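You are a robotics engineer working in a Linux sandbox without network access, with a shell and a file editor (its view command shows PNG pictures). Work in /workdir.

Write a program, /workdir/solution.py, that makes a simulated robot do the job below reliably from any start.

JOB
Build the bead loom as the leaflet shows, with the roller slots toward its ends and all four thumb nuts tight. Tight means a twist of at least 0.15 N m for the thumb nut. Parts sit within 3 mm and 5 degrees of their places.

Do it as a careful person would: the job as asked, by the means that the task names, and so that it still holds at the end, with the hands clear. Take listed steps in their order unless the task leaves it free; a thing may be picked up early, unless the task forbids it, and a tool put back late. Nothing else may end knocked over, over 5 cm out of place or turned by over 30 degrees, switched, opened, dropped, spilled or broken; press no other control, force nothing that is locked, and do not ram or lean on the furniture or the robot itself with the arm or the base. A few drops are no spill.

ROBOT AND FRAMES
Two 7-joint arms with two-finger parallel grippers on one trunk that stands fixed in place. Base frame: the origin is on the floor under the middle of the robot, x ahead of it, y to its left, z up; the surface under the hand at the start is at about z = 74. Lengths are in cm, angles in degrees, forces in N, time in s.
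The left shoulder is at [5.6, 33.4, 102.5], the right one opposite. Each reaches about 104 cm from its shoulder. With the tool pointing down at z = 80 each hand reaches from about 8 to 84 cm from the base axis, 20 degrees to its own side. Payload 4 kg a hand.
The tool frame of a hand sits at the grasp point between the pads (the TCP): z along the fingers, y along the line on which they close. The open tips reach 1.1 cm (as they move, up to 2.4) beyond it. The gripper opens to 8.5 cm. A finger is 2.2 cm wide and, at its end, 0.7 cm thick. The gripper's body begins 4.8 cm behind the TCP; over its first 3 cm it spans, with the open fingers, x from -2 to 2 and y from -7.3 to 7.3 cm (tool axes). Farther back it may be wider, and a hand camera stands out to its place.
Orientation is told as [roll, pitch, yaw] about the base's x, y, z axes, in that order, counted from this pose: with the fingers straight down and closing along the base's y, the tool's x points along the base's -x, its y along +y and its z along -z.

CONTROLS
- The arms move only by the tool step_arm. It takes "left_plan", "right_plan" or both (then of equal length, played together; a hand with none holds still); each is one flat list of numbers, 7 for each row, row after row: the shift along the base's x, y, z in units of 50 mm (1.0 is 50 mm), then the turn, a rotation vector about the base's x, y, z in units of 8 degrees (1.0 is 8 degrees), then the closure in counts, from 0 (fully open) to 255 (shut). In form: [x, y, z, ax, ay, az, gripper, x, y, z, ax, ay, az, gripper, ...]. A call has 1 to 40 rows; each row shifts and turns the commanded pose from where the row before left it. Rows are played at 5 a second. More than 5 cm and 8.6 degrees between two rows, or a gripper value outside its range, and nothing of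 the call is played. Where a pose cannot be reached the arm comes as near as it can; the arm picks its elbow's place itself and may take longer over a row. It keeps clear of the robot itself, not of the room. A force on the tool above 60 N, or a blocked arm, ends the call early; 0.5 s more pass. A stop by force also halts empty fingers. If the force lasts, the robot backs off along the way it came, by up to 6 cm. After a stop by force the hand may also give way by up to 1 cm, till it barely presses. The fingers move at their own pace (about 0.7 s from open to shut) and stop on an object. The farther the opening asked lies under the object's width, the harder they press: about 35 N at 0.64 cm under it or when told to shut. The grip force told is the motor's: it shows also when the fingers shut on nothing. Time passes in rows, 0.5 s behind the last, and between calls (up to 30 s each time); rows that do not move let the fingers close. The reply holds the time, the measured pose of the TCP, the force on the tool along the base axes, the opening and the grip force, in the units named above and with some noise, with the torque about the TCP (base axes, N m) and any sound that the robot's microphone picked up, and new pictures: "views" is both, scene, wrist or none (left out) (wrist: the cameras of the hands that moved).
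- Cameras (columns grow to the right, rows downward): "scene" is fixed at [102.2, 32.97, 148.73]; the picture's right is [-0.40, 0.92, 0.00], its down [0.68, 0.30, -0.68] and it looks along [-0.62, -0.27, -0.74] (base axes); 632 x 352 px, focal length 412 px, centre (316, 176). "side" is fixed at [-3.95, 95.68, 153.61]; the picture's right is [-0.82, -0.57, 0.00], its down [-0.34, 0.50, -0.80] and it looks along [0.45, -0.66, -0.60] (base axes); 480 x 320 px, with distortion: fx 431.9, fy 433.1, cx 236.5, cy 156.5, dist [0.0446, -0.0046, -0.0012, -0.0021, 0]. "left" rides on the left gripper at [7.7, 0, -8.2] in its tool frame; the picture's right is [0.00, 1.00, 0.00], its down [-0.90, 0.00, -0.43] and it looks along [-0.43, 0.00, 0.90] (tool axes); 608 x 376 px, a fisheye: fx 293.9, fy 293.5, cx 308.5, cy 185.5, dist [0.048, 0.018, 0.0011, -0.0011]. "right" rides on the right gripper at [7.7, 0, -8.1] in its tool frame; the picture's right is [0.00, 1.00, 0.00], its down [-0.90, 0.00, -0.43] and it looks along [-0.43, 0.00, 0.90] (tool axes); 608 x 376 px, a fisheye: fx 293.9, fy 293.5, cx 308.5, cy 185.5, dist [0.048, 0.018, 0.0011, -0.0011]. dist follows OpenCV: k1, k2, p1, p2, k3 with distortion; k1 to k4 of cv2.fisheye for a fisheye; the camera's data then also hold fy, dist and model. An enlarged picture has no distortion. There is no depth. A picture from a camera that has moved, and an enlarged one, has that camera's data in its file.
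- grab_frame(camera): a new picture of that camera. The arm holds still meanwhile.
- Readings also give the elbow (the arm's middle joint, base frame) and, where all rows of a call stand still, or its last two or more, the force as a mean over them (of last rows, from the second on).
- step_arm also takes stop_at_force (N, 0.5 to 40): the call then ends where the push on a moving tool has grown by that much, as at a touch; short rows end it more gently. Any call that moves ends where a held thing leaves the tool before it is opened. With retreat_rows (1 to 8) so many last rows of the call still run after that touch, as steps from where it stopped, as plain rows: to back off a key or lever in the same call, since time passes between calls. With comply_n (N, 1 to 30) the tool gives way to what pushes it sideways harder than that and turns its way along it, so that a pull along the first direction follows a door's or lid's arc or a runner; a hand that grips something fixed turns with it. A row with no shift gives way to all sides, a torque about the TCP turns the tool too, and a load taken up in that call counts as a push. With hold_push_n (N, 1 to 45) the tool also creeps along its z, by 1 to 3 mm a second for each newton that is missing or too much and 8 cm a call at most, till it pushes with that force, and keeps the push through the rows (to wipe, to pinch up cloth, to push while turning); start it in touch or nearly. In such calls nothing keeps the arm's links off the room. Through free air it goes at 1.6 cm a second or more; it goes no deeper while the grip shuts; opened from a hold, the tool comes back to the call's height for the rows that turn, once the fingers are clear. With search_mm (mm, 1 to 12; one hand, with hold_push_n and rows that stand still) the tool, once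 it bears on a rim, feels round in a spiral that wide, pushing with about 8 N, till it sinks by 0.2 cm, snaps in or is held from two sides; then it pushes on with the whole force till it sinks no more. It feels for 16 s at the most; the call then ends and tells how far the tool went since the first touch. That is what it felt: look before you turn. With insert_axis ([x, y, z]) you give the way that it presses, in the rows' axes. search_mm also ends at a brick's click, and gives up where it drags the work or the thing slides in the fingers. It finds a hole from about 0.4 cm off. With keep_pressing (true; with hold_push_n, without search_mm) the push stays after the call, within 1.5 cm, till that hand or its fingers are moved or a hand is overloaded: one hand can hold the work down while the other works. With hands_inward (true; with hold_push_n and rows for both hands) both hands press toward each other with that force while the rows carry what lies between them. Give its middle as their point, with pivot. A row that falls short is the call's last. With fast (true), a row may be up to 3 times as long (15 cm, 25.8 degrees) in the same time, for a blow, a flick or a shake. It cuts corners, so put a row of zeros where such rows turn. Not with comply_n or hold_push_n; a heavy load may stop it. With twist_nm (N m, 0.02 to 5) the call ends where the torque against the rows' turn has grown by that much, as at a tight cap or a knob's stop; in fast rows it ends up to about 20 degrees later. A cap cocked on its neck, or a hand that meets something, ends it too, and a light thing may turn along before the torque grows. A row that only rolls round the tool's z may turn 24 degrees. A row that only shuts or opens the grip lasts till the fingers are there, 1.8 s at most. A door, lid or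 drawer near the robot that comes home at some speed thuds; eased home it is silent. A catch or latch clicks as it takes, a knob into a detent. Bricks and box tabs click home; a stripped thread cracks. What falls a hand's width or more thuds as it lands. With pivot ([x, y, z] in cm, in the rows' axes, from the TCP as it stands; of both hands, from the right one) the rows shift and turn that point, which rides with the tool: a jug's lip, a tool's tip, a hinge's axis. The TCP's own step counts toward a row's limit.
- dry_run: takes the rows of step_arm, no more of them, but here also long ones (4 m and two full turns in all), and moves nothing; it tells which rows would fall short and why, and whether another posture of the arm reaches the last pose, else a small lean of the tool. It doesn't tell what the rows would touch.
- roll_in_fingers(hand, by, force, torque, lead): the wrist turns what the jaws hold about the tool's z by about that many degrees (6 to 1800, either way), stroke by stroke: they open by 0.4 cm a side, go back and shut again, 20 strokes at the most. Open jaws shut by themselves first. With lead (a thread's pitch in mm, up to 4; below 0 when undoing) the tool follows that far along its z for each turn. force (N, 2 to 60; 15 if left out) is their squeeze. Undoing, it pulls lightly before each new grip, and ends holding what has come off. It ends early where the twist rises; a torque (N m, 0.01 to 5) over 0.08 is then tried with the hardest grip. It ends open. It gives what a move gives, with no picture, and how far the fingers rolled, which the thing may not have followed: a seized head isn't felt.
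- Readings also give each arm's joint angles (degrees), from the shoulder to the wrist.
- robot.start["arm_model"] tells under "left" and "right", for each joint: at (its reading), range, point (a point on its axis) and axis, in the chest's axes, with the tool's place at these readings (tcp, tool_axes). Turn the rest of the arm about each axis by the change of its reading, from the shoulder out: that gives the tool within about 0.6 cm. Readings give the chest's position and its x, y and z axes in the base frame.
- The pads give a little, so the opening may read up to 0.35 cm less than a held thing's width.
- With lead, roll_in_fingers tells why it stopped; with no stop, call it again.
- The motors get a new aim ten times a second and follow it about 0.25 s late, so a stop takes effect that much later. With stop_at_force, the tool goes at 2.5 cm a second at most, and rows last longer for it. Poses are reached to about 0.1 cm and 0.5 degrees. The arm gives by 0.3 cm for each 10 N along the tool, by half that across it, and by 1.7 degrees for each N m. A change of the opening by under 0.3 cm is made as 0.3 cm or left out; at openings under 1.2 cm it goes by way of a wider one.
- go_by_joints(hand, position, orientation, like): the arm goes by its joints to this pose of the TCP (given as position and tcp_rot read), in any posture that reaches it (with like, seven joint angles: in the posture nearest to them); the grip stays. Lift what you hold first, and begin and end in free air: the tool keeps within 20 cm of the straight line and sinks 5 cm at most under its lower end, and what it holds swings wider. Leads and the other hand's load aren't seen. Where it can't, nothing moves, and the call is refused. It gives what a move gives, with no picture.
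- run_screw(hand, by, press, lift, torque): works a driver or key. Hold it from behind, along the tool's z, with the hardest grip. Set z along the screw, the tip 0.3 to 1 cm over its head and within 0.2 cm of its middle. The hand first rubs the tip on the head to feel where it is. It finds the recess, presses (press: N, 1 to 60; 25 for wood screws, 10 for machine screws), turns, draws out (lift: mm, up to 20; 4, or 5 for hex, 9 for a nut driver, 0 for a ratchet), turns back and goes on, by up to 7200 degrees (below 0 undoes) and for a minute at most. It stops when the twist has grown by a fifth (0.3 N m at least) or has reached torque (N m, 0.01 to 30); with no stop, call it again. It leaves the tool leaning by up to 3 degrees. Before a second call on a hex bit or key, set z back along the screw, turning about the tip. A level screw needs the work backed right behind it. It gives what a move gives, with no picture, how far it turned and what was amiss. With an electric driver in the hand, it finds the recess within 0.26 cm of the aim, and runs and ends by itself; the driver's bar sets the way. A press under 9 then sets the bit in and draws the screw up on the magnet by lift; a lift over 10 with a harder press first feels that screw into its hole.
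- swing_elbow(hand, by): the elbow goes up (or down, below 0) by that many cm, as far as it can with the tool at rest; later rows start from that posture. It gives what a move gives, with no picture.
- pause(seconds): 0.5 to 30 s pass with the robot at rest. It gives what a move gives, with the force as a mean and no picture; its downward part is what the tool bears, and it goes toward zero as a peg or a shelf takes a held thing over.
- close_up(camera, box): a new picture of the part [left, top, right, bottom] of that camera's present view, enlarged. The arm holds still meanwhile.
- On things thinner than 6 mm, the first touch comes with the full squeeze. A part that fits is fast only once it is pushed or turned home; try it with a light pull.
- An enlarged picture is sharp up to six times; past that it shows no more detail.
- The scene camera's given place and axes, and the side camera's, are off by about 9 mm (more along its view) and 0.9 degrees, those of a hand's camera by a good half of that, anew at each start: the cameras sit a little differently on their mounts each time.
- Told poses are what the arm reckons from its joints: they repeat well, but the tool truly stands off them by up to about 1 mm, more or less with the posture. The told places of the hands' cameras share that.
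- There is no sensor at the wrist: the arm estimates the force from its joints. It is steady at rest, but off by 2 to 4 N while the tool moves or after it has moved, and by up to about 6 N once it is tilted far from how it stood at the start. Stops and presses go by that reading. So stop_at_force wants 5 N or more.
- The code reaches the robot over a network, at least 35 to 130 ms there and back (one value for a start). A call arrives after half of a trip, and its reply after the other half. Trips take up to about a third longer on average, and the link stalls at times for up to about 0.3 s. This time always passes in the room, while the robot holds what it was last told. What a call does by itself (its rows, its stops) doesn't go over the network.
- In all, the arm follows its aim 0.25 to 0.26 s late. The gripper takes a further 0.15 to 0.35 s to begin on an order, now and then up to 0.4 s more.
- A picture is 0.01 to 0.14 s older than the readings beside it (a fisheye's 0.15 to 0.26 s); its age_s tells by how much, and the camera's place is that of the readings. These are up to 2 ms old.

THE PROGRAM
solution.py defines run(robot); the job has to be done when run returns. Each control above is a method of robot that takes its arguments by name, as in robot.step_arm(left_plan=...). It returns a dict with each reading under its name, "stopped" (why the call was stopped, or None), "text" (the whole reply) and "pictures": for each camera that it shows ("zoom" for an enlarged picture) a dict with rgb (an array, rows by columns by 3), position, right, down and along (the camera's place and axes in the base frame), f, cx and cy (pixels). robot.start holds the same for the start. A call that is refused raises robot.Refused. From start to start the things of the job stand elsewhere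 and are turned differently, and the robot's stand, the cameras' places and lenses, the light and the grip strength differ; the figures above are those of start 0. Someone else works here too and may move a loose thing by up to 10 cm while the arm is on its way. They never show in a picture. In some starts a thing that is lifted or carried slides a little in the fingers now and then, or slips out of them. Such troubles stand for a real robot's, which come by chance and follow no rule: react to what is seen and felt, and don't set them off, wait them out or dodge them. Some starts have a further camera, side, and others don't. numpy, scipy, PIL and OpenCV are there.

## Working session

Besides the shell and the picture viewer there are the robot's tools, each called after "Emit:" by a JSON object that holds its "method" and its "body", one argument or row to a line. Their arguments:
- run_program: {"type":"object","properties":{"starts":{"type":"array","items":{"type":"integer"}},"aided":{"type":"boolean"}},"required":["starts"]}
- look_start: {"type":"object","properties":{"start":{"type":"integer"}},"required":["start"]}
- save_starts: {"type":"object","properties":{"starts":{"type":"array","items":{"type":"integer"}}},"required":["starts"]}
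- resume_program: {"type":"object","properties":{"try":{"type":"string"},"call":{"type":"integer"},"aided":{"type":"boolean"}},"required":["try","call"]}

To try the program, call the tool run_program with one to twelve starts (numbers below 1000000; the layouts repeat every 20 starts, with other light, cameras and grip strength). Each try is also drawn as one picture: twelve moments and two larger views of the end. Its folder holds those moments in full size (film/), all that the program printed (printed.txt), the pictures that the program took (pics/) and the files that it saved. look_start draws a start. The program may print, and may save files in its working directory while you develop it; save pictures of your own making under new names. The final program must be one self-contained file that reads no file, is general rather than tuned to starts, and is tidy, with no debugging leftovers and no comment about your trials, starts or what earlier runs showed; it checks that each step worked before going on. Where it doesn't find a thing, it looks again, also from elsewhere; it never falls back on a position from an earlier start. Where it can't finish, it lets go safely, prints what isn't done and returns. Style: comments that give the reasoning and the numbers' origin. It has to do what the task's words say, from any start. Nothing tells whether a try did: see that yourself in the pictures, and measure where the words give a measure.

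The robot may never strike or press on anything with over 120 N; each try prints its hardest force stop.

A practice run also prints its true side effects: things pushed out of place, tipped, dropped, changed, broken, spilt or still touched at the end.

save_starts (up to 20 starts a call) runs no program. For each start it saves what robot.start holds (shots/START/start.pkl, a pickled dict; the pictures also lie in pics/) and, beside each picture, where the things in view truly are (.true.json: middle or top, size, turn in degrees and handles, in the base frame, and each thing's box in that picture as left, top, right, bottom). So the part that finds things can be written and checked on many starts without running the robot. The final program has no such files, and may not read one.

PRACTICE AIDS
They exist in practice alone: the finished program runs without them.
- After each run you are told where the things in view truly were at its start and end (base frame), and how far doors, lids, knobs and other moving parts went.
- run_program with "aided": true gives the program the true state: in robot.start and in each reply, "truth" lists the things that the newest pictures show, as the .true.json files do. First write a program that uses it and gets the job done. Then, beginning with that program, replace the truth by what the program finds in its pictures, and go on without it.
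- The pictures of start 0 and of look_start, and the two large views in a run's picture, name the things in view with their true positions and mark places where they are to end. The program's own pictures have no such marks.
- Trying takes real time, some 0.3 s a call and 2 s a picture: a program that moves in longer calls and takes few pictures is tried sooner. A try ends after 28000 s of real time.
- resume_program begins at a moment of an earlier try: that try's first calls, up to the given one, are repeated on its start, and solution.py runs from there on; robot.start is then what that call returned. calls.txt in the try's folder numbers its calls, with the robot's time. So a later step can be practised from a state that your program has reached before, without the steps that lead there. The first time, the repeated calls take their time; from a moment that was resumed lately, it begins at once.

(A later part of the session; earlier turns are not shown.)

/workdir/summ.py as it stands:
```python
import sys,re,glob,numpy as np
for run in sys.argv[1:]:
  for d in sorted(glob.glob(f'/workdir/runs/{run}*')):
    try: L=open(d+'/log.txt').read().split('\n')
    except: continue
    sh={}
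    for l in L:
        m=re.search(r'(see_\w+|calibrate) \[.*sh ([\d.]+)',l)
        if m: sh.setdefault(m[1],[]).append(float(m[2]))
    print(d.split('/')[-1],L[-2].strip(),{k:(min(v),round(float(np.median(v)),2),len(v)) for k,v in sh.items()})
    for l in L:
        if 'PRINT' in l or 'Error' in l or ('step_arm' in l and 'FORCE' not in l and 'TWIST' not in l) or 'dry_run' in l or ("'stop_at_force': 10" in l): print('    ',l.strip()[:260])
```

Emit:
{"method": "run_program", "body": {
  "starts": [0,5,3,9],
  "aided": true
}}

```text
start 0: the program ran to its end; ended at 10 s after 10 calls; force stops 0; side effects: none; picture: runs/018_start0/film.png
truly, at the start (base frame, cm): loom base middle [59.2, 7.7, 75.0], turned 90.0 degrees; loom cheek middle [44.1, 31.5, 79.0], turned -98.0 degrees; loom cheek middle [49.6, 30.7, 79.0], turned -98.0 degrees; loom cheek middle [55.2, 29.9, 79.0], turned -98.0 degrees; loom cheek middle [60.7, 29.2, 79.0], turned -98.0 degrees; warp roller middle [61.8, -12.9, 75.8], turned -85.0 degrees; warp comb middle [40.7, 8.0, 74.9], turned -61.0 degrees; warp roller middle [54.4, -29.1, 75.2], turned -160.0 degrees; warp comb middle [44.7, -13.4, 74.9], turned 78.0 degrees; thumb nut middle [51.8, 38.8, 75.0], turned -146.0 degrees; thumb nut middle [69.4, 15.9, 75.0], turned 61.0 degrees; thumb nut middle [45.6, -4.4, 75.0], turned -65.0 degrees; thumb nut middle [69.1, 6.8, 75.0], turned 139.0 degrees; cheek rack middle [52.4, 30.3, 74.8], turned -98.0 degrees; roller rest middle [62.1, -15.9, 74.5], turned -85.0 degrees
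truly, at the end (base frame, cm): loom base middle [59.2, 7.7, 75.0], turned 90.0 degrees; loom cheek middle [44.1, 31.5, 79.0], turned -98.0 degrees; loom cheek middle [49.6, 30.7, 79.0], turned -98.0 degrees; loom cheek middle [55.2, 29.9, 79.0], turned -98.0 degrees; loom cheek middle [60.7, 29.2, 79.0], turned -98.0 degrees; warp roller middle [61.8, -12.9, 75.8], turned -85.0 degrees; warp comb middle [40.7, 8.0, 74.9], turned -61.0 degrees; warp roller middle [54.4, -29.1, 75.2], turned -160.0 degrees; warp comb middle [44.7, -13.4, 74.9], turned 78.0 degrees; thumb nut middle [51.8, 38.8, 75.0], turned -146.0 degrees; thumb nut middle [69.4, 15.9, 75.0], turned 61.0 degrees; thumb nut middle [45.6, -4.4, 75.0], turned -65.0 degrees; thumb nut middle [69.1, 6.8, 75.0], turned 139.0 degrees; cheek rack middle [52.4, 30.3, 74.8], turned -98.0 degrees; roller rest middle [62.1, -15.9, 74.5], turned -85.0 degrees
^^^^^^^^^^^^^^^^^^^^^^^^^^^^^^^^^^
  File "solution.py", line 1019, in hunt
    fits.append(confirm(views, guess, known, 2 * step))
                ~~~~~~~^^^^^^^^^^^^^^^^^^^^^^^^^^^^^^^
  File "solution.py", line 960, in confirm
    match = refine(views, guess.kind.shape, guess.pose, spread, reach, known, pose(guess.middle))
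  File "solution.py", line 399, in refine
    return Match(frame @ nudge(x) @ rest, share, outlines)
  File "solution.py", line 390, in __init__
    self.likely = share > LIKELY and self.count >= 20
                          ^^^^^^
NameError: name 'LIKELY' is not defined

start 5: the program ran to its end; ended at 10 s after 10 calls; force stops 0; side effects: none; picture: runs/018_start5/film.png
truly, at the start (base frame, cm): loom base middle [59.0, -0.8, 75.0], turned -113.0 degrees; loom cheek middle [49.7, 24.3, 79.0], turned -87.0 degrees; loom cheek middle [55.3, 24.6, 79.0], turned -87.0 degrees; loom cheek middle [60.9, 24.9, 79.0], turned -87.0 degrees; loom cheek middle [66.5, 25.2, 79.0], turned -87.0 degrees; warp roller middle [54.0, -38.0, 75.2], turned 62.0 degrees; warp comb middle [42.5, -19.2, 74.9], turned 11.0 degrees; warp roller middle [79.8, -31.5, 75.2], turned 44.0 degrees; warp comb middle [40.4, -32.5, 74.9], turned -176.0 degrees; thumb nut middle [39.4, 11.9, 75.0], turned 66.0 degrees; thumb nut middle [41.0, 20.9, 75.0], turned -169.0 degrees; thumb nut middle [36.7, -8.2, 75.0], turned -98.0 degrees; thumb nut middle [43.9, -9.6, 75.0], turned -7.0 degrees; cheek rack middle [58.1, 24.7, 74.8], turned -87.0 degrees; roller rest middle [62.0, -26.5, 74.5], turned -90.0 degrees; leaflet middle [82.9, -1.0, 87.3], turned -90.0 degrees
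truly, at the end (base frame, cm): loom base middle [59.0, -0.8, 75.0], turned -113.0 degrees; loom cheek middle [49.7, 24.3, 79.0], turned -87.0 degrees; loom cheek middle [55.3, 24.6, 79.0], turned -87.0 degrees; loom cheek middle [60.9, 24.9, 79.0], turned -87.0 degrees; loom cheek middle [66.5, 25.2, 79.0], turned -87.0 degrees; warp roller middle [54.0, -38.0, 75.2], turned 62.0 degrees; warp comb middle [42.5, -19.2, 74.9], turned 11.0 degrees; warp roller middle [79.8, -31.5, 75.2], turned 44.0 degrees; warp comb middle [40.4, -32.5, 74.9], turned -176.0 degrees; thumb nut middle [39.4, 11.9, 75.0], turned 66.0 degrees; thumb nut middle [41.0, 20.9, 75.0], turned -169.0 degrees; thumb nut middle [36.7, -8.2, 75.0], turned -98.0 degrees; thumb nut middle [43.9, -9.6, 75.0], turned -7.0 degrees; cheek rack middle [58.1, 24.7, 74.8], turned -87.0 degrees; roller rest middle [62.0, -26.5, 74.5], turned -90.0 degrees
^^^^^^^^^^^^^^^^^^^^^^^^^^^^^^^^^^
  File "solution.py", line 1019, in hunt
    fits.append(confirm(views, guess, known, 2 * step))
                ~~~~~~~^^^^^^^^^^^^^^^^^^^^^^^^^^^^^^^
  File "solution.py", line 960, in confirm
    match = refine(views, guess.kind.shape, guess.pose, spread, reach, known, pose(guess.middle))
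  File "solution.py", line 399, in refine
    return Match(frame @ nudge(x) @ rest, share, outlines)
  File "solution.py", line 390, in __init__
    self.likely = share > LIKELY and self.count >= 20
                          ^^^^^^
NameError: name 'LIKELY' is not defined

start 3: the program ran to its end; ended at 11 s after 10 calls; force stops 0; side effects: none; picture: runs/018_start3/film.png
truly, at the start (base frame, cm): loom base middle [46.5, 4.0, 75.0], turned -90.0 degrees; loom cheek middle [35.7, 33.4, 79.0], turned -86.0 degrees; loom cheek middle [41.3, 33.7, 79.0], turned -86.0 degrees; loom cheek middle [46.9, 34.1, 79.0], turned -86.0 degrees; loom cheek middle [52.5, 34.5, 79.0], turned -86.0 degrees; warp roller middle [55.7, -1.1, 75.2], turned -3.0 degrees; warp comb middle [31.8, -14.0, 74.9], turned -3.0 degrees; warp roller middle [48.2, -37.2, 75.2], turned -106.0 degrees; warp comb middle [33.2, -31.8, 74.9], turned 156.0 degrees; thumb nut middle [39.4, -15.8, 75.0], turned -101.0 degrees; thumb nut middle [34.5, 6.9, 75.0], turned 61.0 degrees; thumb nut middle [32.7, -4.4, 75.0], turned 37.0 degrees; thumb nut middle [26.8, -3.5, 75.0], turned -145.0 degrees; roller rest middle [52.0, -21.5, 74.5], turned -90.0 degrees; leaflet middle [69.7, 12.9, 87.3], turned -89.0 degrees; cheek rack middle [44.1, 33.9, 74.8], turned -86.0 degrees
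truly, at the end (base frame, cm): loom base middle [46.5, 4.0, 75.0], turned -90.0 degrees; loom cheek middle [35.7, 33.4, 79.0], turned -86.0 degrees; loom cheek middle [41.3, 33.7, 79.0], turned -86.0 degrees; loom cheek middle [46.9, 34.1, 79.0], turned -86.0 degrees; loom cheek middle [52.5, 34.5, 79.0], turned -86.0 degrees; warp roller middle [55.7, -1.1, 75.2], turned -3.0 degrees; warp comb middle [31.8, -14.0, 74.9], turned -3.0 degrees; warp roller middle [48.2, -37.2, 75.2], turned -106.0 degrees; warp comb middle [33.2, -31.8, 74.9], turned 156.0 degrees; thumb nut middle [39.4, -15.8, 75.0], turned -101.0 degrees; thumb nut middle [34.5, 6.9, 75.0], turned 61.0 degrees; thumb nut middle [32.7, -4.4, 75.0], turned 37.0 degrees; thumb nut middle [26.8, -3.5, 75.0], turned -145.0 degrees; roller rest middle [52.0, -21.5, 74.5], turned -90.0 degrees; cheek rack middle [44.1, 33.9, 74.8], turned -86.0 degrees; leaflet middle [69.7, 12.9, 87.3], turned -89.0 degrees
^^^^^^^^^^^^^^^^^^^^^^^^^^^^^^^^^^
  File "solution.py", line 1019, in hunt
    fits.append(confirm(views, guess, known, 2 * step))
                ~~~~~~~^^^^^^^^^^^^^^^^^^^^^^^^^^^^^^^
  File "solution.py", line 960, in confirm
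    match = refine(views, guess.kind.shape, guess.pose, spread, reach, known, pose(guess.middle))
  File "solution.py", line 399, in refine
    return Match(frame @ nudge(x) @ rest, share, outlines)
  File "solution.py", line 390, in __init__
    self.likely = share > LIKELY and self.count >= 20
                          ^^^^^^
NameError: name 'LIKELY' is not defined

start 9: the program ran to its end; ended at 19 s after 11 calls; force stops 0; side effects: none; picture: runs/018_start9/film.png
truly, at the start (base frame, cm): loom base middle [44.0, 12.2, 75.0], turned 98.0 degrees; loom cheek middle [43.0, 39.0, 79.0], turned -100.0 degrees; loom cheek middle [48.5, 38.0, 79.0], turned -100.0 degrees; loom cheek middle [54.0, 36.9, 79.0], turned -100.0 degrees; loom cheek middle [59.5, 35.9, 79.0], turned -100.0 degrees; warp roller middle [36.1, -29.7, 75.2], turned 93.0 degrees; warp comb middle [56.5, -28.4, 74.9], turned -100.0 degrees; warp roller middle [37.0, -13.9, 75.2], turned -90.0 degrees; warp comb middle [31.2, -7.8, 74.9], turned -73.0 degrees; thumb nut middle [30.7, 35.3, 75.0], turned -41.0 degrees; thumb nut middle [29.1, 21.7, 75.0], turned 113.0 degrees; thumb nut middle [56.2, 8.8, 75.0], turned -113.0 degrees; thumb nut middle [30.1, 2.5, 75.0], turned 143.0 degrees; cheek rack middle [51.3, 37.4, 74.8], turned -100.0 degrees; roller rest middle [52.0, -16.5, 74.5], turned -90.0 degrees; thread spool middle [77.0, 49.0, 76.2], turned 180.0 degrees
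truly, at the end (base frame, cm): loom base middle [44.0, 12.2, 75.0], turned 98.0 degrees; loom cheek middle [43.0, 39.0, 79.0], turned -100.0 degrees; loom cheek middle [48.5, 38.0, 79.0], turned -100.0 degrees; loom cheek middle [54.0, 36.9, 79.0], turned -100.0 degrees; loom cheek middle [59.5, 35.9, 79.0], turned -100.0 degrees; warp roller middle [36.1, -29.7, 75.2], turned 93.0 degrees; warp comb middle [56.5, -28.4, 74.9], turned -100.0 degrees; warp roller middle [37.0, -13.9, 75.2], turned -90.0 degrees; warp comb middle [31.2, -7.8, 74.9], turned -73.0 degrees; thumb nut middle [30.7, 35.3, 75.0], turned -41.0 degrees; thumb nut middle [29.1, 21.7, 75.0], turned 113.0 degrees; thumb nut middle [56.2, 8.8, 75.0], turned -113.0 degrees; thumb nut middle [30.1, 2.5, 75.0], turned 143.0 degrees; roller rest middle [52.0, -16.5, 74.5], turned -90.0 degrees; cheek rack middle [51.3, 37.4, 74.8], turned -100.0 degrees; leaflet middle [71.3, 6.6, 87.3], turned -93.0 degrees
^^^^^^^^^^^^^^^^^^^^^^^^^^^^^^^^^^
  File "solution.py", line 1019, in hunt
    fits.append(confirm(views, guess, known, 2 * step))
                ~~~~~~~^^^^^^^^^^^^^^^^^^^^^^^^^^^^^^^
  File "solution.py", line 960, in confirm
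    match = refine(views, guess.kind.shape, guess.pose, spread, reach, known, pose(guess.middle))
  File "solution.py", line 399, in refine
    return Match(frame @ nudge(x) @ rest, share, outlines)
  File "solution.py", line 390, in __init__
    self.likely = share > LIKELY and self.count >= 20
                          ^^^^^^
NameError: name 'LIKELY' is not defined
```

```bash
cd /workdir; python3 summ.py 018
```

```text
018_start0 10 #10 real 9 {}
     NameError: name 'LIKELY' is not defined
018_start3 10 #10 real 10 {}
     NameError: name 'LIKELY' is not defined
018_start5 10 #10 real 9 {}
     NameError: name 'LIKELY' is not defined
018_start9 19 #11 real 11 {}
     NameError: name 'LIKELY' is not defined
```

```bash
cd /workdir; ls; wc -l src/*.py exp/dbg.py; cat ed.py; cat build.sh
```

```text
build.sh
dev.py
dv.py
ed.py
exp
explib.py
m7.py
m8.py
m9.py
meas1.py
meas2.py
meas3.py
meas4.py
meas5.py
meas6.py
mont.py
old
pics
runs
sheet.py
shots
solution.py
src
start0
summ.py
td.py
tmp
tp.py
truth.py
  209 src/a_geom.py
  130 src/b_view.py
  116 src/c_fit.py
  162 src/d_parts.py
  258 src/e_hand.py
  241 src/f_search.py
  154 src/g_plan.py
  459 src/h_job.py
   73 exp/dbg.py
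 1802 total
def sub(f,a,b):
    f='/workdir/src/'+[x for x in __import__('os').listdir('/workdir/src') if x.startswith(f+'_')][0] if len(f)==1 else f
    s=open(f).read(); assert s.count(a)==1,(f,s.count(a),a); open(f,'w').write(s.replace(a,b))
#!/bin/bash
# usage: build.sh main.py  -> solution.py = library + main
cd /workdir; cat src/[a-y]_*.py $1 > solution.py
```

```bash
cd /workdir; cat src/h_job.py
```

```text
# ---------------------------------------------------------------------------
# The job
# ---------------------------------------------------------------------------

TABLE_HEIGHT = 74.0    # about, until it is measured
HIGH = 11.5            # long ways keep this far over the table: above the finished loom, wherever it was pushed to
GUARD = 10             # N that end a move down among things; the force reading strays by up to 6
TWIST = 0.2            # N m: more than the 0.15 asked, and less than what the weakest grip can pass on
FIRST_THREAD = 0.6     # cm over its seat at which a nut meets its thread, which has a pitch of 0.1 cm
MOST_TROUBLES = 30


class Job:
    def __init__(self, robot):
        self.hands = [Hand(robot, 'left'), Hand(robot, 'right')]
        self.bench = Bench(None)
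        self.failures = []    # (side, tool pose) of the grips that came to nothing
        self.surveys = 0

    # -- getting about --

    def travel(self, hand, target, opening=None):
        """Goes up until nothing is in the way, across, and down to the target; the opening changes on the way."""
        relief = Relief(self.bench.table.z + HIGH, self.bench.things(), 1.5)
        closure = hand.closure
        if opening:
            hand.open_to(opening)
        body, hand.closure = hand.body(), closure
        level = max(T[2, 3] - relief.clearance(apply(T, body))
                    for T in [hand.aim, *way(hand.aim, target, hand.spin(hand.aim, target), 1.5)])
        if level > hand.aim[2, 3] + 0.2:
            hand.go(shift(z=level - hand.aim[2, 3]) @ hand.aim)
        if opening:
            hand.open_to(opening)
        over = shift(z=max(level - target[2, 3], 0)) @ target
        hand.follow(way(hand.aim, over, hand.spin(hand.aim, over), 3.0 if hand.load else 4.0))
        if level > target[2, 3]:
            hand.go(target, 1.0, stop_at_force=GUARD)

    def park(self, hand):
        """Up and out to the hand's own side, where it is clear of the work and of the other arm."""
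        spot = tool((35, 42 * hand.sign, self.bench.table.z + 29), 45 * hand.sign)
        if gap(hand.pose, spot)[0] > 2:
            self.travel(hand, spot)

    def use(self, hand):
        for other in self.hands:
            if other is not hand:
                self.park(other)
        return hand

    def hand_for(self, point):
        """The hand that is busy with a part, or else the one on that side."""
        return self.use(max(self.hands, key=lambda hand: (hand.load is not None, hand.sign * point[1])))

    def vantage(self, hand, point, distance, heading, pitch=20):
        """A pose that shows the point, drawn toward the middle of the arm's range as far as need be.

        At heading 0 the camera is on the shoulder's side of the tool; a pitch of 25 looks straight down.
        """
        outward = bearing(point - hand.shoulder)
        T = hand.aimed_at(point, distance, outward + hand.sign * heading, pitch)
        pull = (apply(turn(z=outward), (40, 0, 0)) - hand.wrist(T)) * [1, 1, 0]
        relief = Relief(self.bench.table.z + HIGH, self.bench.things(), 1.5)
        poses = [pose(share * pull) @ T for share in np.linspace(0, 1, 21)]
        poses = [shift(z=max(-relief.clearance(apply(T, hand.body())), 0)) @ T for T in poses]
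        return next((T for T in poses if hand.strain(T) < 1.5), poses[-1])

    # -- getting to know the table --

    def find_table(self):
        """Looks down and ahead with each hand, from well above all that stands on a table. Returns the views."""
        views, height = [], TABLE_HEIGHT + 34
        for hand in reversed(self.hands):
            hand.go(shift(z=height - hand.aim[2, 3]) @ hand.aim)
            for pitch in (15, -10):
                lookout = tool((44, 22 * hand.sign, height), 10 * hand.sign, pitch)
                hand.follow(way(hand.aim, lookout, hand.spin(hand.aim, lookout), 4.0))
                views.append(hand.look())
        self.bench.table = Table(views, TABLE_HEIGHT)
        return views

    def survey(self):
        """Views of the whole table. Each survey looks from other sides than the one before."""
        table, views = self.bench.table, []
        middle, swerve = (table.low[1] + table.high[1]) / 2, 50 * (self.surveys % 3)
        self.surveys += 1
        for hand in reversed(self.hands):
            self.use(hand)
            # The far half is seen with the camera ahead of the fingers, which would hide it otherwise.
            for deep, aside, heading in ((14, 38, 25), (14, 13, 25), (32, 12, 170), (32, 35, 170)):
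                point = np.array([table.low[0] + deep, middle + hand.sign * aside, table.z])
                self.travel(hand, self.vantage(hand, point, 38, heading + swerve), None if hand.load else FULLY_OPEN)
                views.append(hand.look())
        return views

    def calibrate(self, hand):
        """Finds how the camera truly sits on the hand, from four looks at the base and at the hand's own pads."""
        bench, stands, views, outlines = self.bench, [], [], []
        self.use(hand)
        for heading, pitch, distance in ((20, 0, 26), (90, 22, 24), (170, 10, 26), (260, -15, 28)):
            self.travel(hand, self.vantage(hand, bench.base.middle - 3 * X, distance, heading, pitch), FULLY_OPEN)
            height, width = hand.lens['rgb'].shape[:2]
            views.append(hand.enlarge(((width - height) / 2, 0), ((width + height) / 2, height)))
            stands.append(hand.pose)
            match = locate(views[-1:], BASE.shape, bench.base.pose, [1.5, 1.5, 1.2, 0, 0, 2], [1, 1, 1, 1, 1, 3])
            if match.share < 0.5:
                raise Trouble('the base is not where it was seen')
            outlines += match.outlines

        # The unknowns: the camera on its mount, the base on the table, and the arm's small error at each stand.
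        camera, base = hand.camera, bench.base.pose
        spread = np.array([0.6] * 6 + [1, 1, 1, 2] + [0.04, 0.04, 0.04, 0.08, 0.08, 0.08] * len(views))

        def mount(x):
            return camera @ nudge(x[:6])

        def placed(x, k):
            return stands[k] @ nudge(x[10 + 6 * k:16 + 6 * k]) @ mount(x), base @ nudge([*x[6:9], 0, 0, x[9]])

        def misfit(x):
            offs = [o.view.image_of(apply(np.linalg.solve(*placed(x, k)), o.points[::10])) - o.pixels[::10]
                    for k, o in enumerate(outlines)]
            return np.r_[np.concatenate(offs).ravel() / 3, x / spread]

        x = least_squares(misfit, np.zeros(len(spread)), x_scale=spread).x
        on_base = [(view, BASE.shape, (), partial(placed, k=k)) for k, view in enumerate(views)]
        on_pads = [(View(view.picture, camera), pads(hand.width), (), lambda x: (mount(x), np.eye(4))) for view in views]
        for terms, reach in ((on_base, 0.4), (on_base + on_pads, 0.2)):
            camera, base = mount(x), placed(x, 0)[1]
            x, share, _ = adjust(terms, spread, reach)
        if share < LIKELY:
            raise Trouble(f'the looks of the {hand.side} hand at the base disagree')
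        hand.camera, base = rigid(mount(x)), placed(x, 0)[1]
        bench.table.z = base[2, 3]
        bench.set_base(base)

    def get_to_know(self):
        bench = self.bench
        views = self.survey() if bench.table else self.find_table()    # a second try looks from elsewhere
        bench.find_base(views)
        for hand in self.hands:
            self.calibrate(hand)
        bench.take_stock(self.survey())

    def look_round(self, point):
        """Takes stock near a point, from two sides. 18 cm covers a part that was moved, or that fell and rolled."""
        point, views = np.r_[point[:2], self.bench.table.z], []
        hand = self.hand_for(point)
        for heading in (30, 150):
            self.travel(hand, self.vantage(hand, point, 32, heading), None if hand.load else FULLY_OPEN)
            views.append(hand.look())
        self.bench.take_stock(views, (point, 18))

    # -- close looks --

    def see_part(self, hand, part, slack):
        """Corrects a loose part's pose, which is known to about slack cm."""
        kind, known = part.kind, solids_of(self.bench.things(but=[part]))
        view = hand.look_closely(part.shape.corners, slack + 1)
        swing = min(np.degrees(slack / kind.radius), 15)
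        match = locate([view], kind.shape, part.pose, [slack, slack, 0, 0, 0, swing], [0.5, 0.5, 0.3, 2, 2, 5],
                       known, pose(part.middle))
        if not credible(match, [view], kind, known):
            raise Trouble(f'a {kind.name} is not where it was seen', part.middle)
        part.pose = match.pose

    def see_load(self, hand, view):
        """Corrects the pose of the part in the fingers. It can slide along the pads and swing between them."""
        load, between_pads = hand.load, hand.pose @ shift(z=1.5)
        for slide, swing in ((0.5, 6), (1.5, 45)):
            match = locate([view], load.kind.shape, hand.pose @ load.pose, [slide, 0, slide, 0, swing, 0],
                           [0.3, 0.05, 0.3, 0.5, 3, 0.5], frame=between_pads)
            if credible(match, [view], load.kind, ()):
                load.pose = inverse(hand.pose) @ match.pose
                return
        raise Trouble(f'the {load.kind.name} in the fingers is not to be made out')

    def see_loom(self, view, seat, part):
        """The base's pose as this picture has it near the seat, with the seat's part in the way.

        What is read off one picture shares that picture's errors, so they drop out between part and seat.
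        """
        bench = self.bench
        match = locate([view], bench.loom(but=[seat]), bench.base.pose, [0.5, 0.5, 0, 0, 0, 2],
                       [0.3, 0.3, 0.1, 0.1, 0.1, 1], solids_of([part, *bench.others]),
                       pose((bench.base.pose @ seat.pose)[:3, 3]))
        if match.share < LIKELY:
            raise Trouble('the loom is not where it was seen', bench.base.middle)
        bench.set_base(match.pose)
        return match.pose

    def round_seat(self, seat):
        """Points that frame a seat's part and the end of the base that it belongs to."""
        end = np.sign(seat.pose[0, 3])
        return apply(self.bench.base.pose, [*oblong((7 * end, 15 * end), (-6.2, 6.2), BASE_TOP),
                                            *apply(seat.pose, seat.kind.shape.corners)])

    def see_seated(self, hand, seat):
        """A filled seat's pose, and its part's pose in it. A part that doesn't sit there counts as loose again."""
        bench, kind = self.bench, seat.kind
        view = hand.look_closely(self.round_seat(seat), 0.5)
        loom = self.see_loom(view, seat, Thing(kind, bench.base.pose @ seat.pose))
        goal, known = loom @ seat.pose, bench.loom(but=[seat]).moved(loom).solids
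        up = FIRST_THREAD / 2 if kind is NUT else 0    # a nut may be anywhere on its thread, and turned any way
        match = locate([view], kind.shape, shift(z=up) @ goal, [0.2, 0.2, 0.2 + up, 0, 0, 15 if up else 0],
                       [0.2, 0.2, 0.3, 2, 2, 10], known)
        off = inverse(goal) @ match.pose
        # The job allows 3 mm and 5 degrees; a look is good to about 0.5 mm and 1 degree.
        askew = angle(off[:3, 2], UP) if up else gap(goal, match.pose)[1]
        beside = norm(off[:3, 3] - np.clip(off[2, 3], 0, 2 * up) * UP)
        if not credible(match, [view], kind, known) or beside > 0.24 or askew > 4:
            seat.filled = False
            raise Trouble(f'a {kind.name} does not sit in its place', goal[:3, 3])
        return goal, off

    # -- handling parts --

    def take(self, move, planner):
        """Takes a part, after a look from nearby and another with the fingers already round it."""
        hand, part, grip = move.hand, move.part, move.grip
        self.failures.append((hand.side, part.pose @ grip.pose))    # until it has worked
        stand = part.pose @ grip.pose @ shift(z=-7)
        deficit = -planner.soft.clearance(apply(stand, skin(grip.opening, grip.width)))
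        self.travel(hand, shift(z=max(deficit, 0)) @ stand, grip.opening)
        self.see_part(hand, part, 0.8)
        grip, _ = planner.clear(grip, part.pose)
        if not grip:
            raise Trouble(f'a {part.kind.name} lies too near to something for the grip that was meant')
        hand.go(shift(z=7) @ part.pose @ grip.pose)
        hand.go(part.pose @ grip.pose, 1.0, stop_at_force=GUARD)
        self.see_part(hand, part, 0.4)
        hand.go(part.pose @ grip.pose, 0.5, stop_at_force=GUARD)
        hand.grip(0)
        if abs(hand.width - grip.width) > 0.35:
            hand.let_go(grip.opening)
            raise Trouble(f'the fingers did not close on a {part.kind.name} as they should', part.middle)
        self.failures.pop()
        self.bench.others.remove(part)
        self.bench.in_hand = part.kind
        hand.load, hand.load_width = Thing(part.kind, inverse(grip.pose)), hand.width
        hand.go(shift(z=2.5) @ hand.aim, 1.0)

    def release(self, hand, opening):
        self.bench.in_hand = None
        hand.let_go(opening)
        hand.go(shift(z=6) @ hand.aim, 1.5)

    def tool_for(self, hand, goal):
        """The tool pose that has the load at the goal, if the arm can take it and it is clear."""
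        T = goal @ inverse(hand.load.pose)
        relief = Relief(self.bench.table.z, self.bench.things())
        if not np.isfinite(hand.strain(T)) or relief.clearance(apply(T, skin(*[round(hand.width, 1)] * 2))) < -0.1:
            raise Trouble(f'the {hand.load.kind.name} has shifted too far in the fingers')
        return T

    def set_down(self, move, look=True):
        """Leaves the load on the table, let down until it touches."""
        hand = move.hand
        T = move.goal @ inverse(hand.load.pose)
        self.travel(hand, shift(z=3) @ T)
        if look:
            self.see_load(hand, hand.look_closely(apply(hand.pose, hand.load.shape.corners), 1.5))
            T = self.tool_for(hand, move.goal)
            hand.go(shift(z=1.5) @ T, 1.0, stop_at_force=GUARD)
        hand.feel_to(shift(z=-1) @ T, 0.3, 6)
        self.bench.others.append(Thing(hand.load.kind, hand.pose @ hand.load.pose))
        self.release(hand, move.grip.opening)

    def put_aside(self, hand):
        """Frees the hand of a part that it can't go on with, on the nearest good spot."""
        part = Thing(hand.load.kind, hand.pose @ hand.load.pose)
        width = round(hand.load_width, 1)
        grip = Grip(inverse(hand.load.pose), apply(inverse(hand.load.pose), UP), width, width + 1.2, 0)
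        planner = Planner(self.bench, part, [hand], self.failures)
        for spot in planner.free_spots():
            for move in planner.set_downs(part, {hand: [(grip, 0)]}, spot, 2)[:3]:
                if hand.can_reach(move.goal @ grip.pose):
                    return self.set_down(move, look=False)
        raise Trouble(f'there is no room to set a {part.kind.name} down')

    def insert(self, move, seat):
        """Lowers the load into its seat, steered by pictures that show both. Returns the seat's pose as last seen."""
        hand, kind, loom = move.hand, seat.kind, self.bench.base.pose
        place = inverse(loom) @ move.goal
        self.travel(hand, shift(z=kind.entry + 3) @ move.goal @ inverse(hand.load.pose))
        for _ in range(8):
            view = hand.look_closely(np.vstack([self.round_seat(seat), apply(hand.pose, hand.load.shape.corners)]), 0.5)
            self.see_load(hand, view)
            loom = self.see_loom(view, seat, Thing(kind, hand.pose @ hand.load.pose))
            T = self.tool_for(hand, loom @ place)
            ready = shift(z=kind.entry + 0.4) @ T
            off, turned = gap(hand.pose, ready)
            hand.go(shift(z=max(hand.aim[2, 3] - ready[2, 3], 0)) @ ready, 1.0)    # across first, then down
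            if off > 0.3 or turned > 2:
                hand.go(ready, 1.0, stop_at_force=GUARD)
                continue
            hand.feel_to(shift(z=-0.4) @ T, 0.3, 6 if kind is NUT else 9)
            if hand.pose[2, 3] - T[2, 3] < (FIRST_THREAD if kind is NUT else 0) + 0.25:
                return loom @ seat.pose
            hand.go(ready, 1.0)
        raise Trouble(f'a {kind.name} would not go into its place')

    def start_nut(self, hand, stud):
        """The first stroke, about the stud and not about the tool: the nut may sit off the middle of the pads."""
        if lean_of(hand.pose) > 6:
            raise Trouble('a nut sits askew in the fingers')
        pressed = shift(z=-0.1) @ hand.aim    # 3 N, so that the thread catches
        room = STROKE + hand.sign * (hand.winding(hand.pose) - wound_back(hand))
        poses = [stud @ shift(z=-a / 3600) @ turn(z=-a) @ inverse(stud) @ pressed for a in np.arange(0, room, 7.5)]
        hand.play(rows_through([hand.aim, *poses]))
        self.bench.in_hand = None
        hand.let_go(NUT_OPENING)

    def nut_grip(self, hand, nut):
        """The upright tool pose round a nut on its stud, across flats, with the wrist wound back."""
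        point, _, width, past = NUT.holds[0]
        position = nut[:3, 3] + (point[2] - past + tip_reach(width)) * UP
        poses = [tool(position, bearing(nut[:3, 0]) + a) for a in range(0, 360, 30)]
        return min(poses, key=lambda T: abs(hand.winding(T) - wound_back(hand)))

    def tighten(self, hand, seat):
        """Runs a nut down in strokes, with a look before each, and pulls it up once it meets the comb."""
        stud, stopped = self.bench.base.pose @ seat.pose, False
        for _ in range(20):    # six turns take nine strokes
            T = self.nut_grip(hand, stud)
            hand.go(tool(np.r_[T[:2, 3], hand.aim[2, 3]], yaw_of(hand.aim)), 1.0)
            hand.roll(hand.spin(hand.aim, T), 20)
            stud, nut = self.see_seated(hand, seat)
            hand.go(self.nut_grip(hand, stud @ nut), 1.0, stop_at_force=GUARD)
            hand.grip(0)
            if abs(hand.width - NUT_FLATS) > 0.35:
                hand.let_go(NUT_OPENING)
                raise Trouble('the fingers did not close on a nut as they should', stud[:3, 3])
            if not (stopped and nut[2, 3] < 0.2):
                hand.play([np.r_[0, 0, -0.07, 0, 0, 0]])    # what the stroke will sink
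                stopped = hand.roll(-STROKE, 20, twist_nm=TWIST)
            elif hand.roll(-60, 1.5, twist_nm=TWIST):
                # A stop lets the wrist spring back, which can ease the nut. So the last thing that the nut
                # feels is a turn onward, and the fingers open while that goes on.
                hand.roll(-9, 1.5)
                hand.open_to(NUT_OPENING)
                hand.roll(-6, 1)
                hand.let_go(NUT_OPENING)
                seat.done = True
                return
            else:
                stopped = False
            hand.let_go(NUT_OPENING)
        raise Trouble('a nut does not come tight')

    def finish(self, seat, hand=None):
        """Makes sure of a filled seat. The hand that has just filled it is still there."""
        goal = self.bench.base.pose @ seat.pose
        if seat.kind is NUT:
            if not hand:
                hand = self.use(min(self.hands, key=lambda h: h.strain(shift(z=7) @ self.nut_grip(h, goal))))
                self.travel(hand, shift(z=7) @ self.nut_grip(hand, goal), NUT_OPENING)
                stud, nut = self.see_seated(hand, seat)
                hand.go(shift(z=7) @ self.nut_grip(hand, stud @ nut))
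                hand.go(self.nut_grip(hand, stud @ nut), 1.0, stop_at_force=GUARD)
            self.tighten(hand, seat)
            hand.go(shift(z=6) @ hand.aim, 1.5)
        else:
            if not hand:
                hand = self.hand_for(goal[:3, 3])
                self.travel(hand, self.vantage(hand, goal[:3, 3], 22, 60, 0), FULLY_OPEN)
            self.see_seated(hand, seat)
            seat.done = True

    def choose(self, kind):
        """The next move for a kind, its planner, and the seat that it fills (None if the part stops over)."""
        bench = self.bench
        empty = [seat for seat in bench.seats if seat.kind is kind and not seat.filled]
        parts = bench.of_kind(kind)
        planners = [Planner(bench, part, self.hands, self.failures) for part in parts]
        takes = [planner.takes(part) for planner, part in zip(planners, parts)]
        moves = [[planner.move(part, ways, bench.base.pose @ seat.pose, kind is NUT) for seat in empty]
                 for planner, part, ways in zip(planners, parts, takes)]
        # The parts are dealt out to the seats as a whole, so that the last isn't left with one it can't reach.
        costs = np.array([[move.cost if move else 30 for move in row] for row in moves])
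        for i, j in sorted(zip(*linear_sum_assignment(costs)), key=costs.__getitem__):
            if moves[i][j]:
                return moves[i][j], planners[i], empty[j]
            move = planners[i].stopover(parts[i], takes[i], bench.base.pose @ empty[j].pose)
            if move:
                return move, planners[i], None
        raise Trouble(f'no {kind.name} lies so that it can be taken', parts[0].middle)

    def fetch(self, kind):
        if not self.bench.of_kind(kind):
            self.bench.take_stock(self.survey())
            if not self.bench.of_kind(kind):
                raise Trouble(f'no {kind.name} is to be seen')
        move, planner, seat = self.choose(kind)
        hand = self.use(move.hand)
        for T in (move.part.pose @ move.grip.pose, move.goal @ move.grip.pose):
            if not hand.can_reach(T):
                self.failures.append((hand.side, T))
                raise Trouble(f'the {hand.side} arm has no posture for the grip that was meant')
        self.take(move, planner)
        if not seat:
            return self.set_down(move)
        goal = self.insert(move, seat)
        if kind is NUT:
            self.start_nut(hand, goal)
        else:
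            self.release(hand, move.grip.opening)
        seat.filled = True
        self.finish(seat, hand)

    def recover(self, trouble):
        """Gets the picture of the table right again and the hands empty."""
        self.bench.in_hand = next((hand.load.kind for hand in self.hands if hand.load), None)
        if trouble.near is not None:
            self.look_round(trouble.near)
        for hand in self.hands:
            if hand.load:
                self.put_aside(hand)

    def work(self):
        """Fills the seats in the leaflet's order, and looks all of them over once more at the end."""
        known, trouble, troubles, looked_over = False, None, 0, False
        while troubles < MOST_TROUBLES:
            try:
                if not known:
                    self.get_to_know()
                    known = True
                elif trouble:
                    self.recover(trouble)
                trouble = None
                seat = min((s for s in self.bench.seats if not s.done), key=lambda s: not s.filled, default=None)
                if seat and seat.filled:
                    self.finish(seat)
                elif seat:
                    self.fetch(seat.kind)
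                elif looked_over:
                    return
                else:
                    looked_over = True
                    for seat in self.bench.seats:
                        seat.done = seat.kind is not ROLLER
            except Trouble as new:
                trouble, troubles = new, troubles + 1
                print(f'Trouble: {trouble}.')


NUT_OPENING = 3.8


def run(robot):
    job = Job(robot)
    job.work()
    for hand in job.hands:
        job.park(hand)
    undone = [seat.kind.name for seat in job.bench.seats if not seat.done]
    print(f'Not done: {", ".join(undone)}.' if undone else 'The loom is built and its four nuts are tight.')
```

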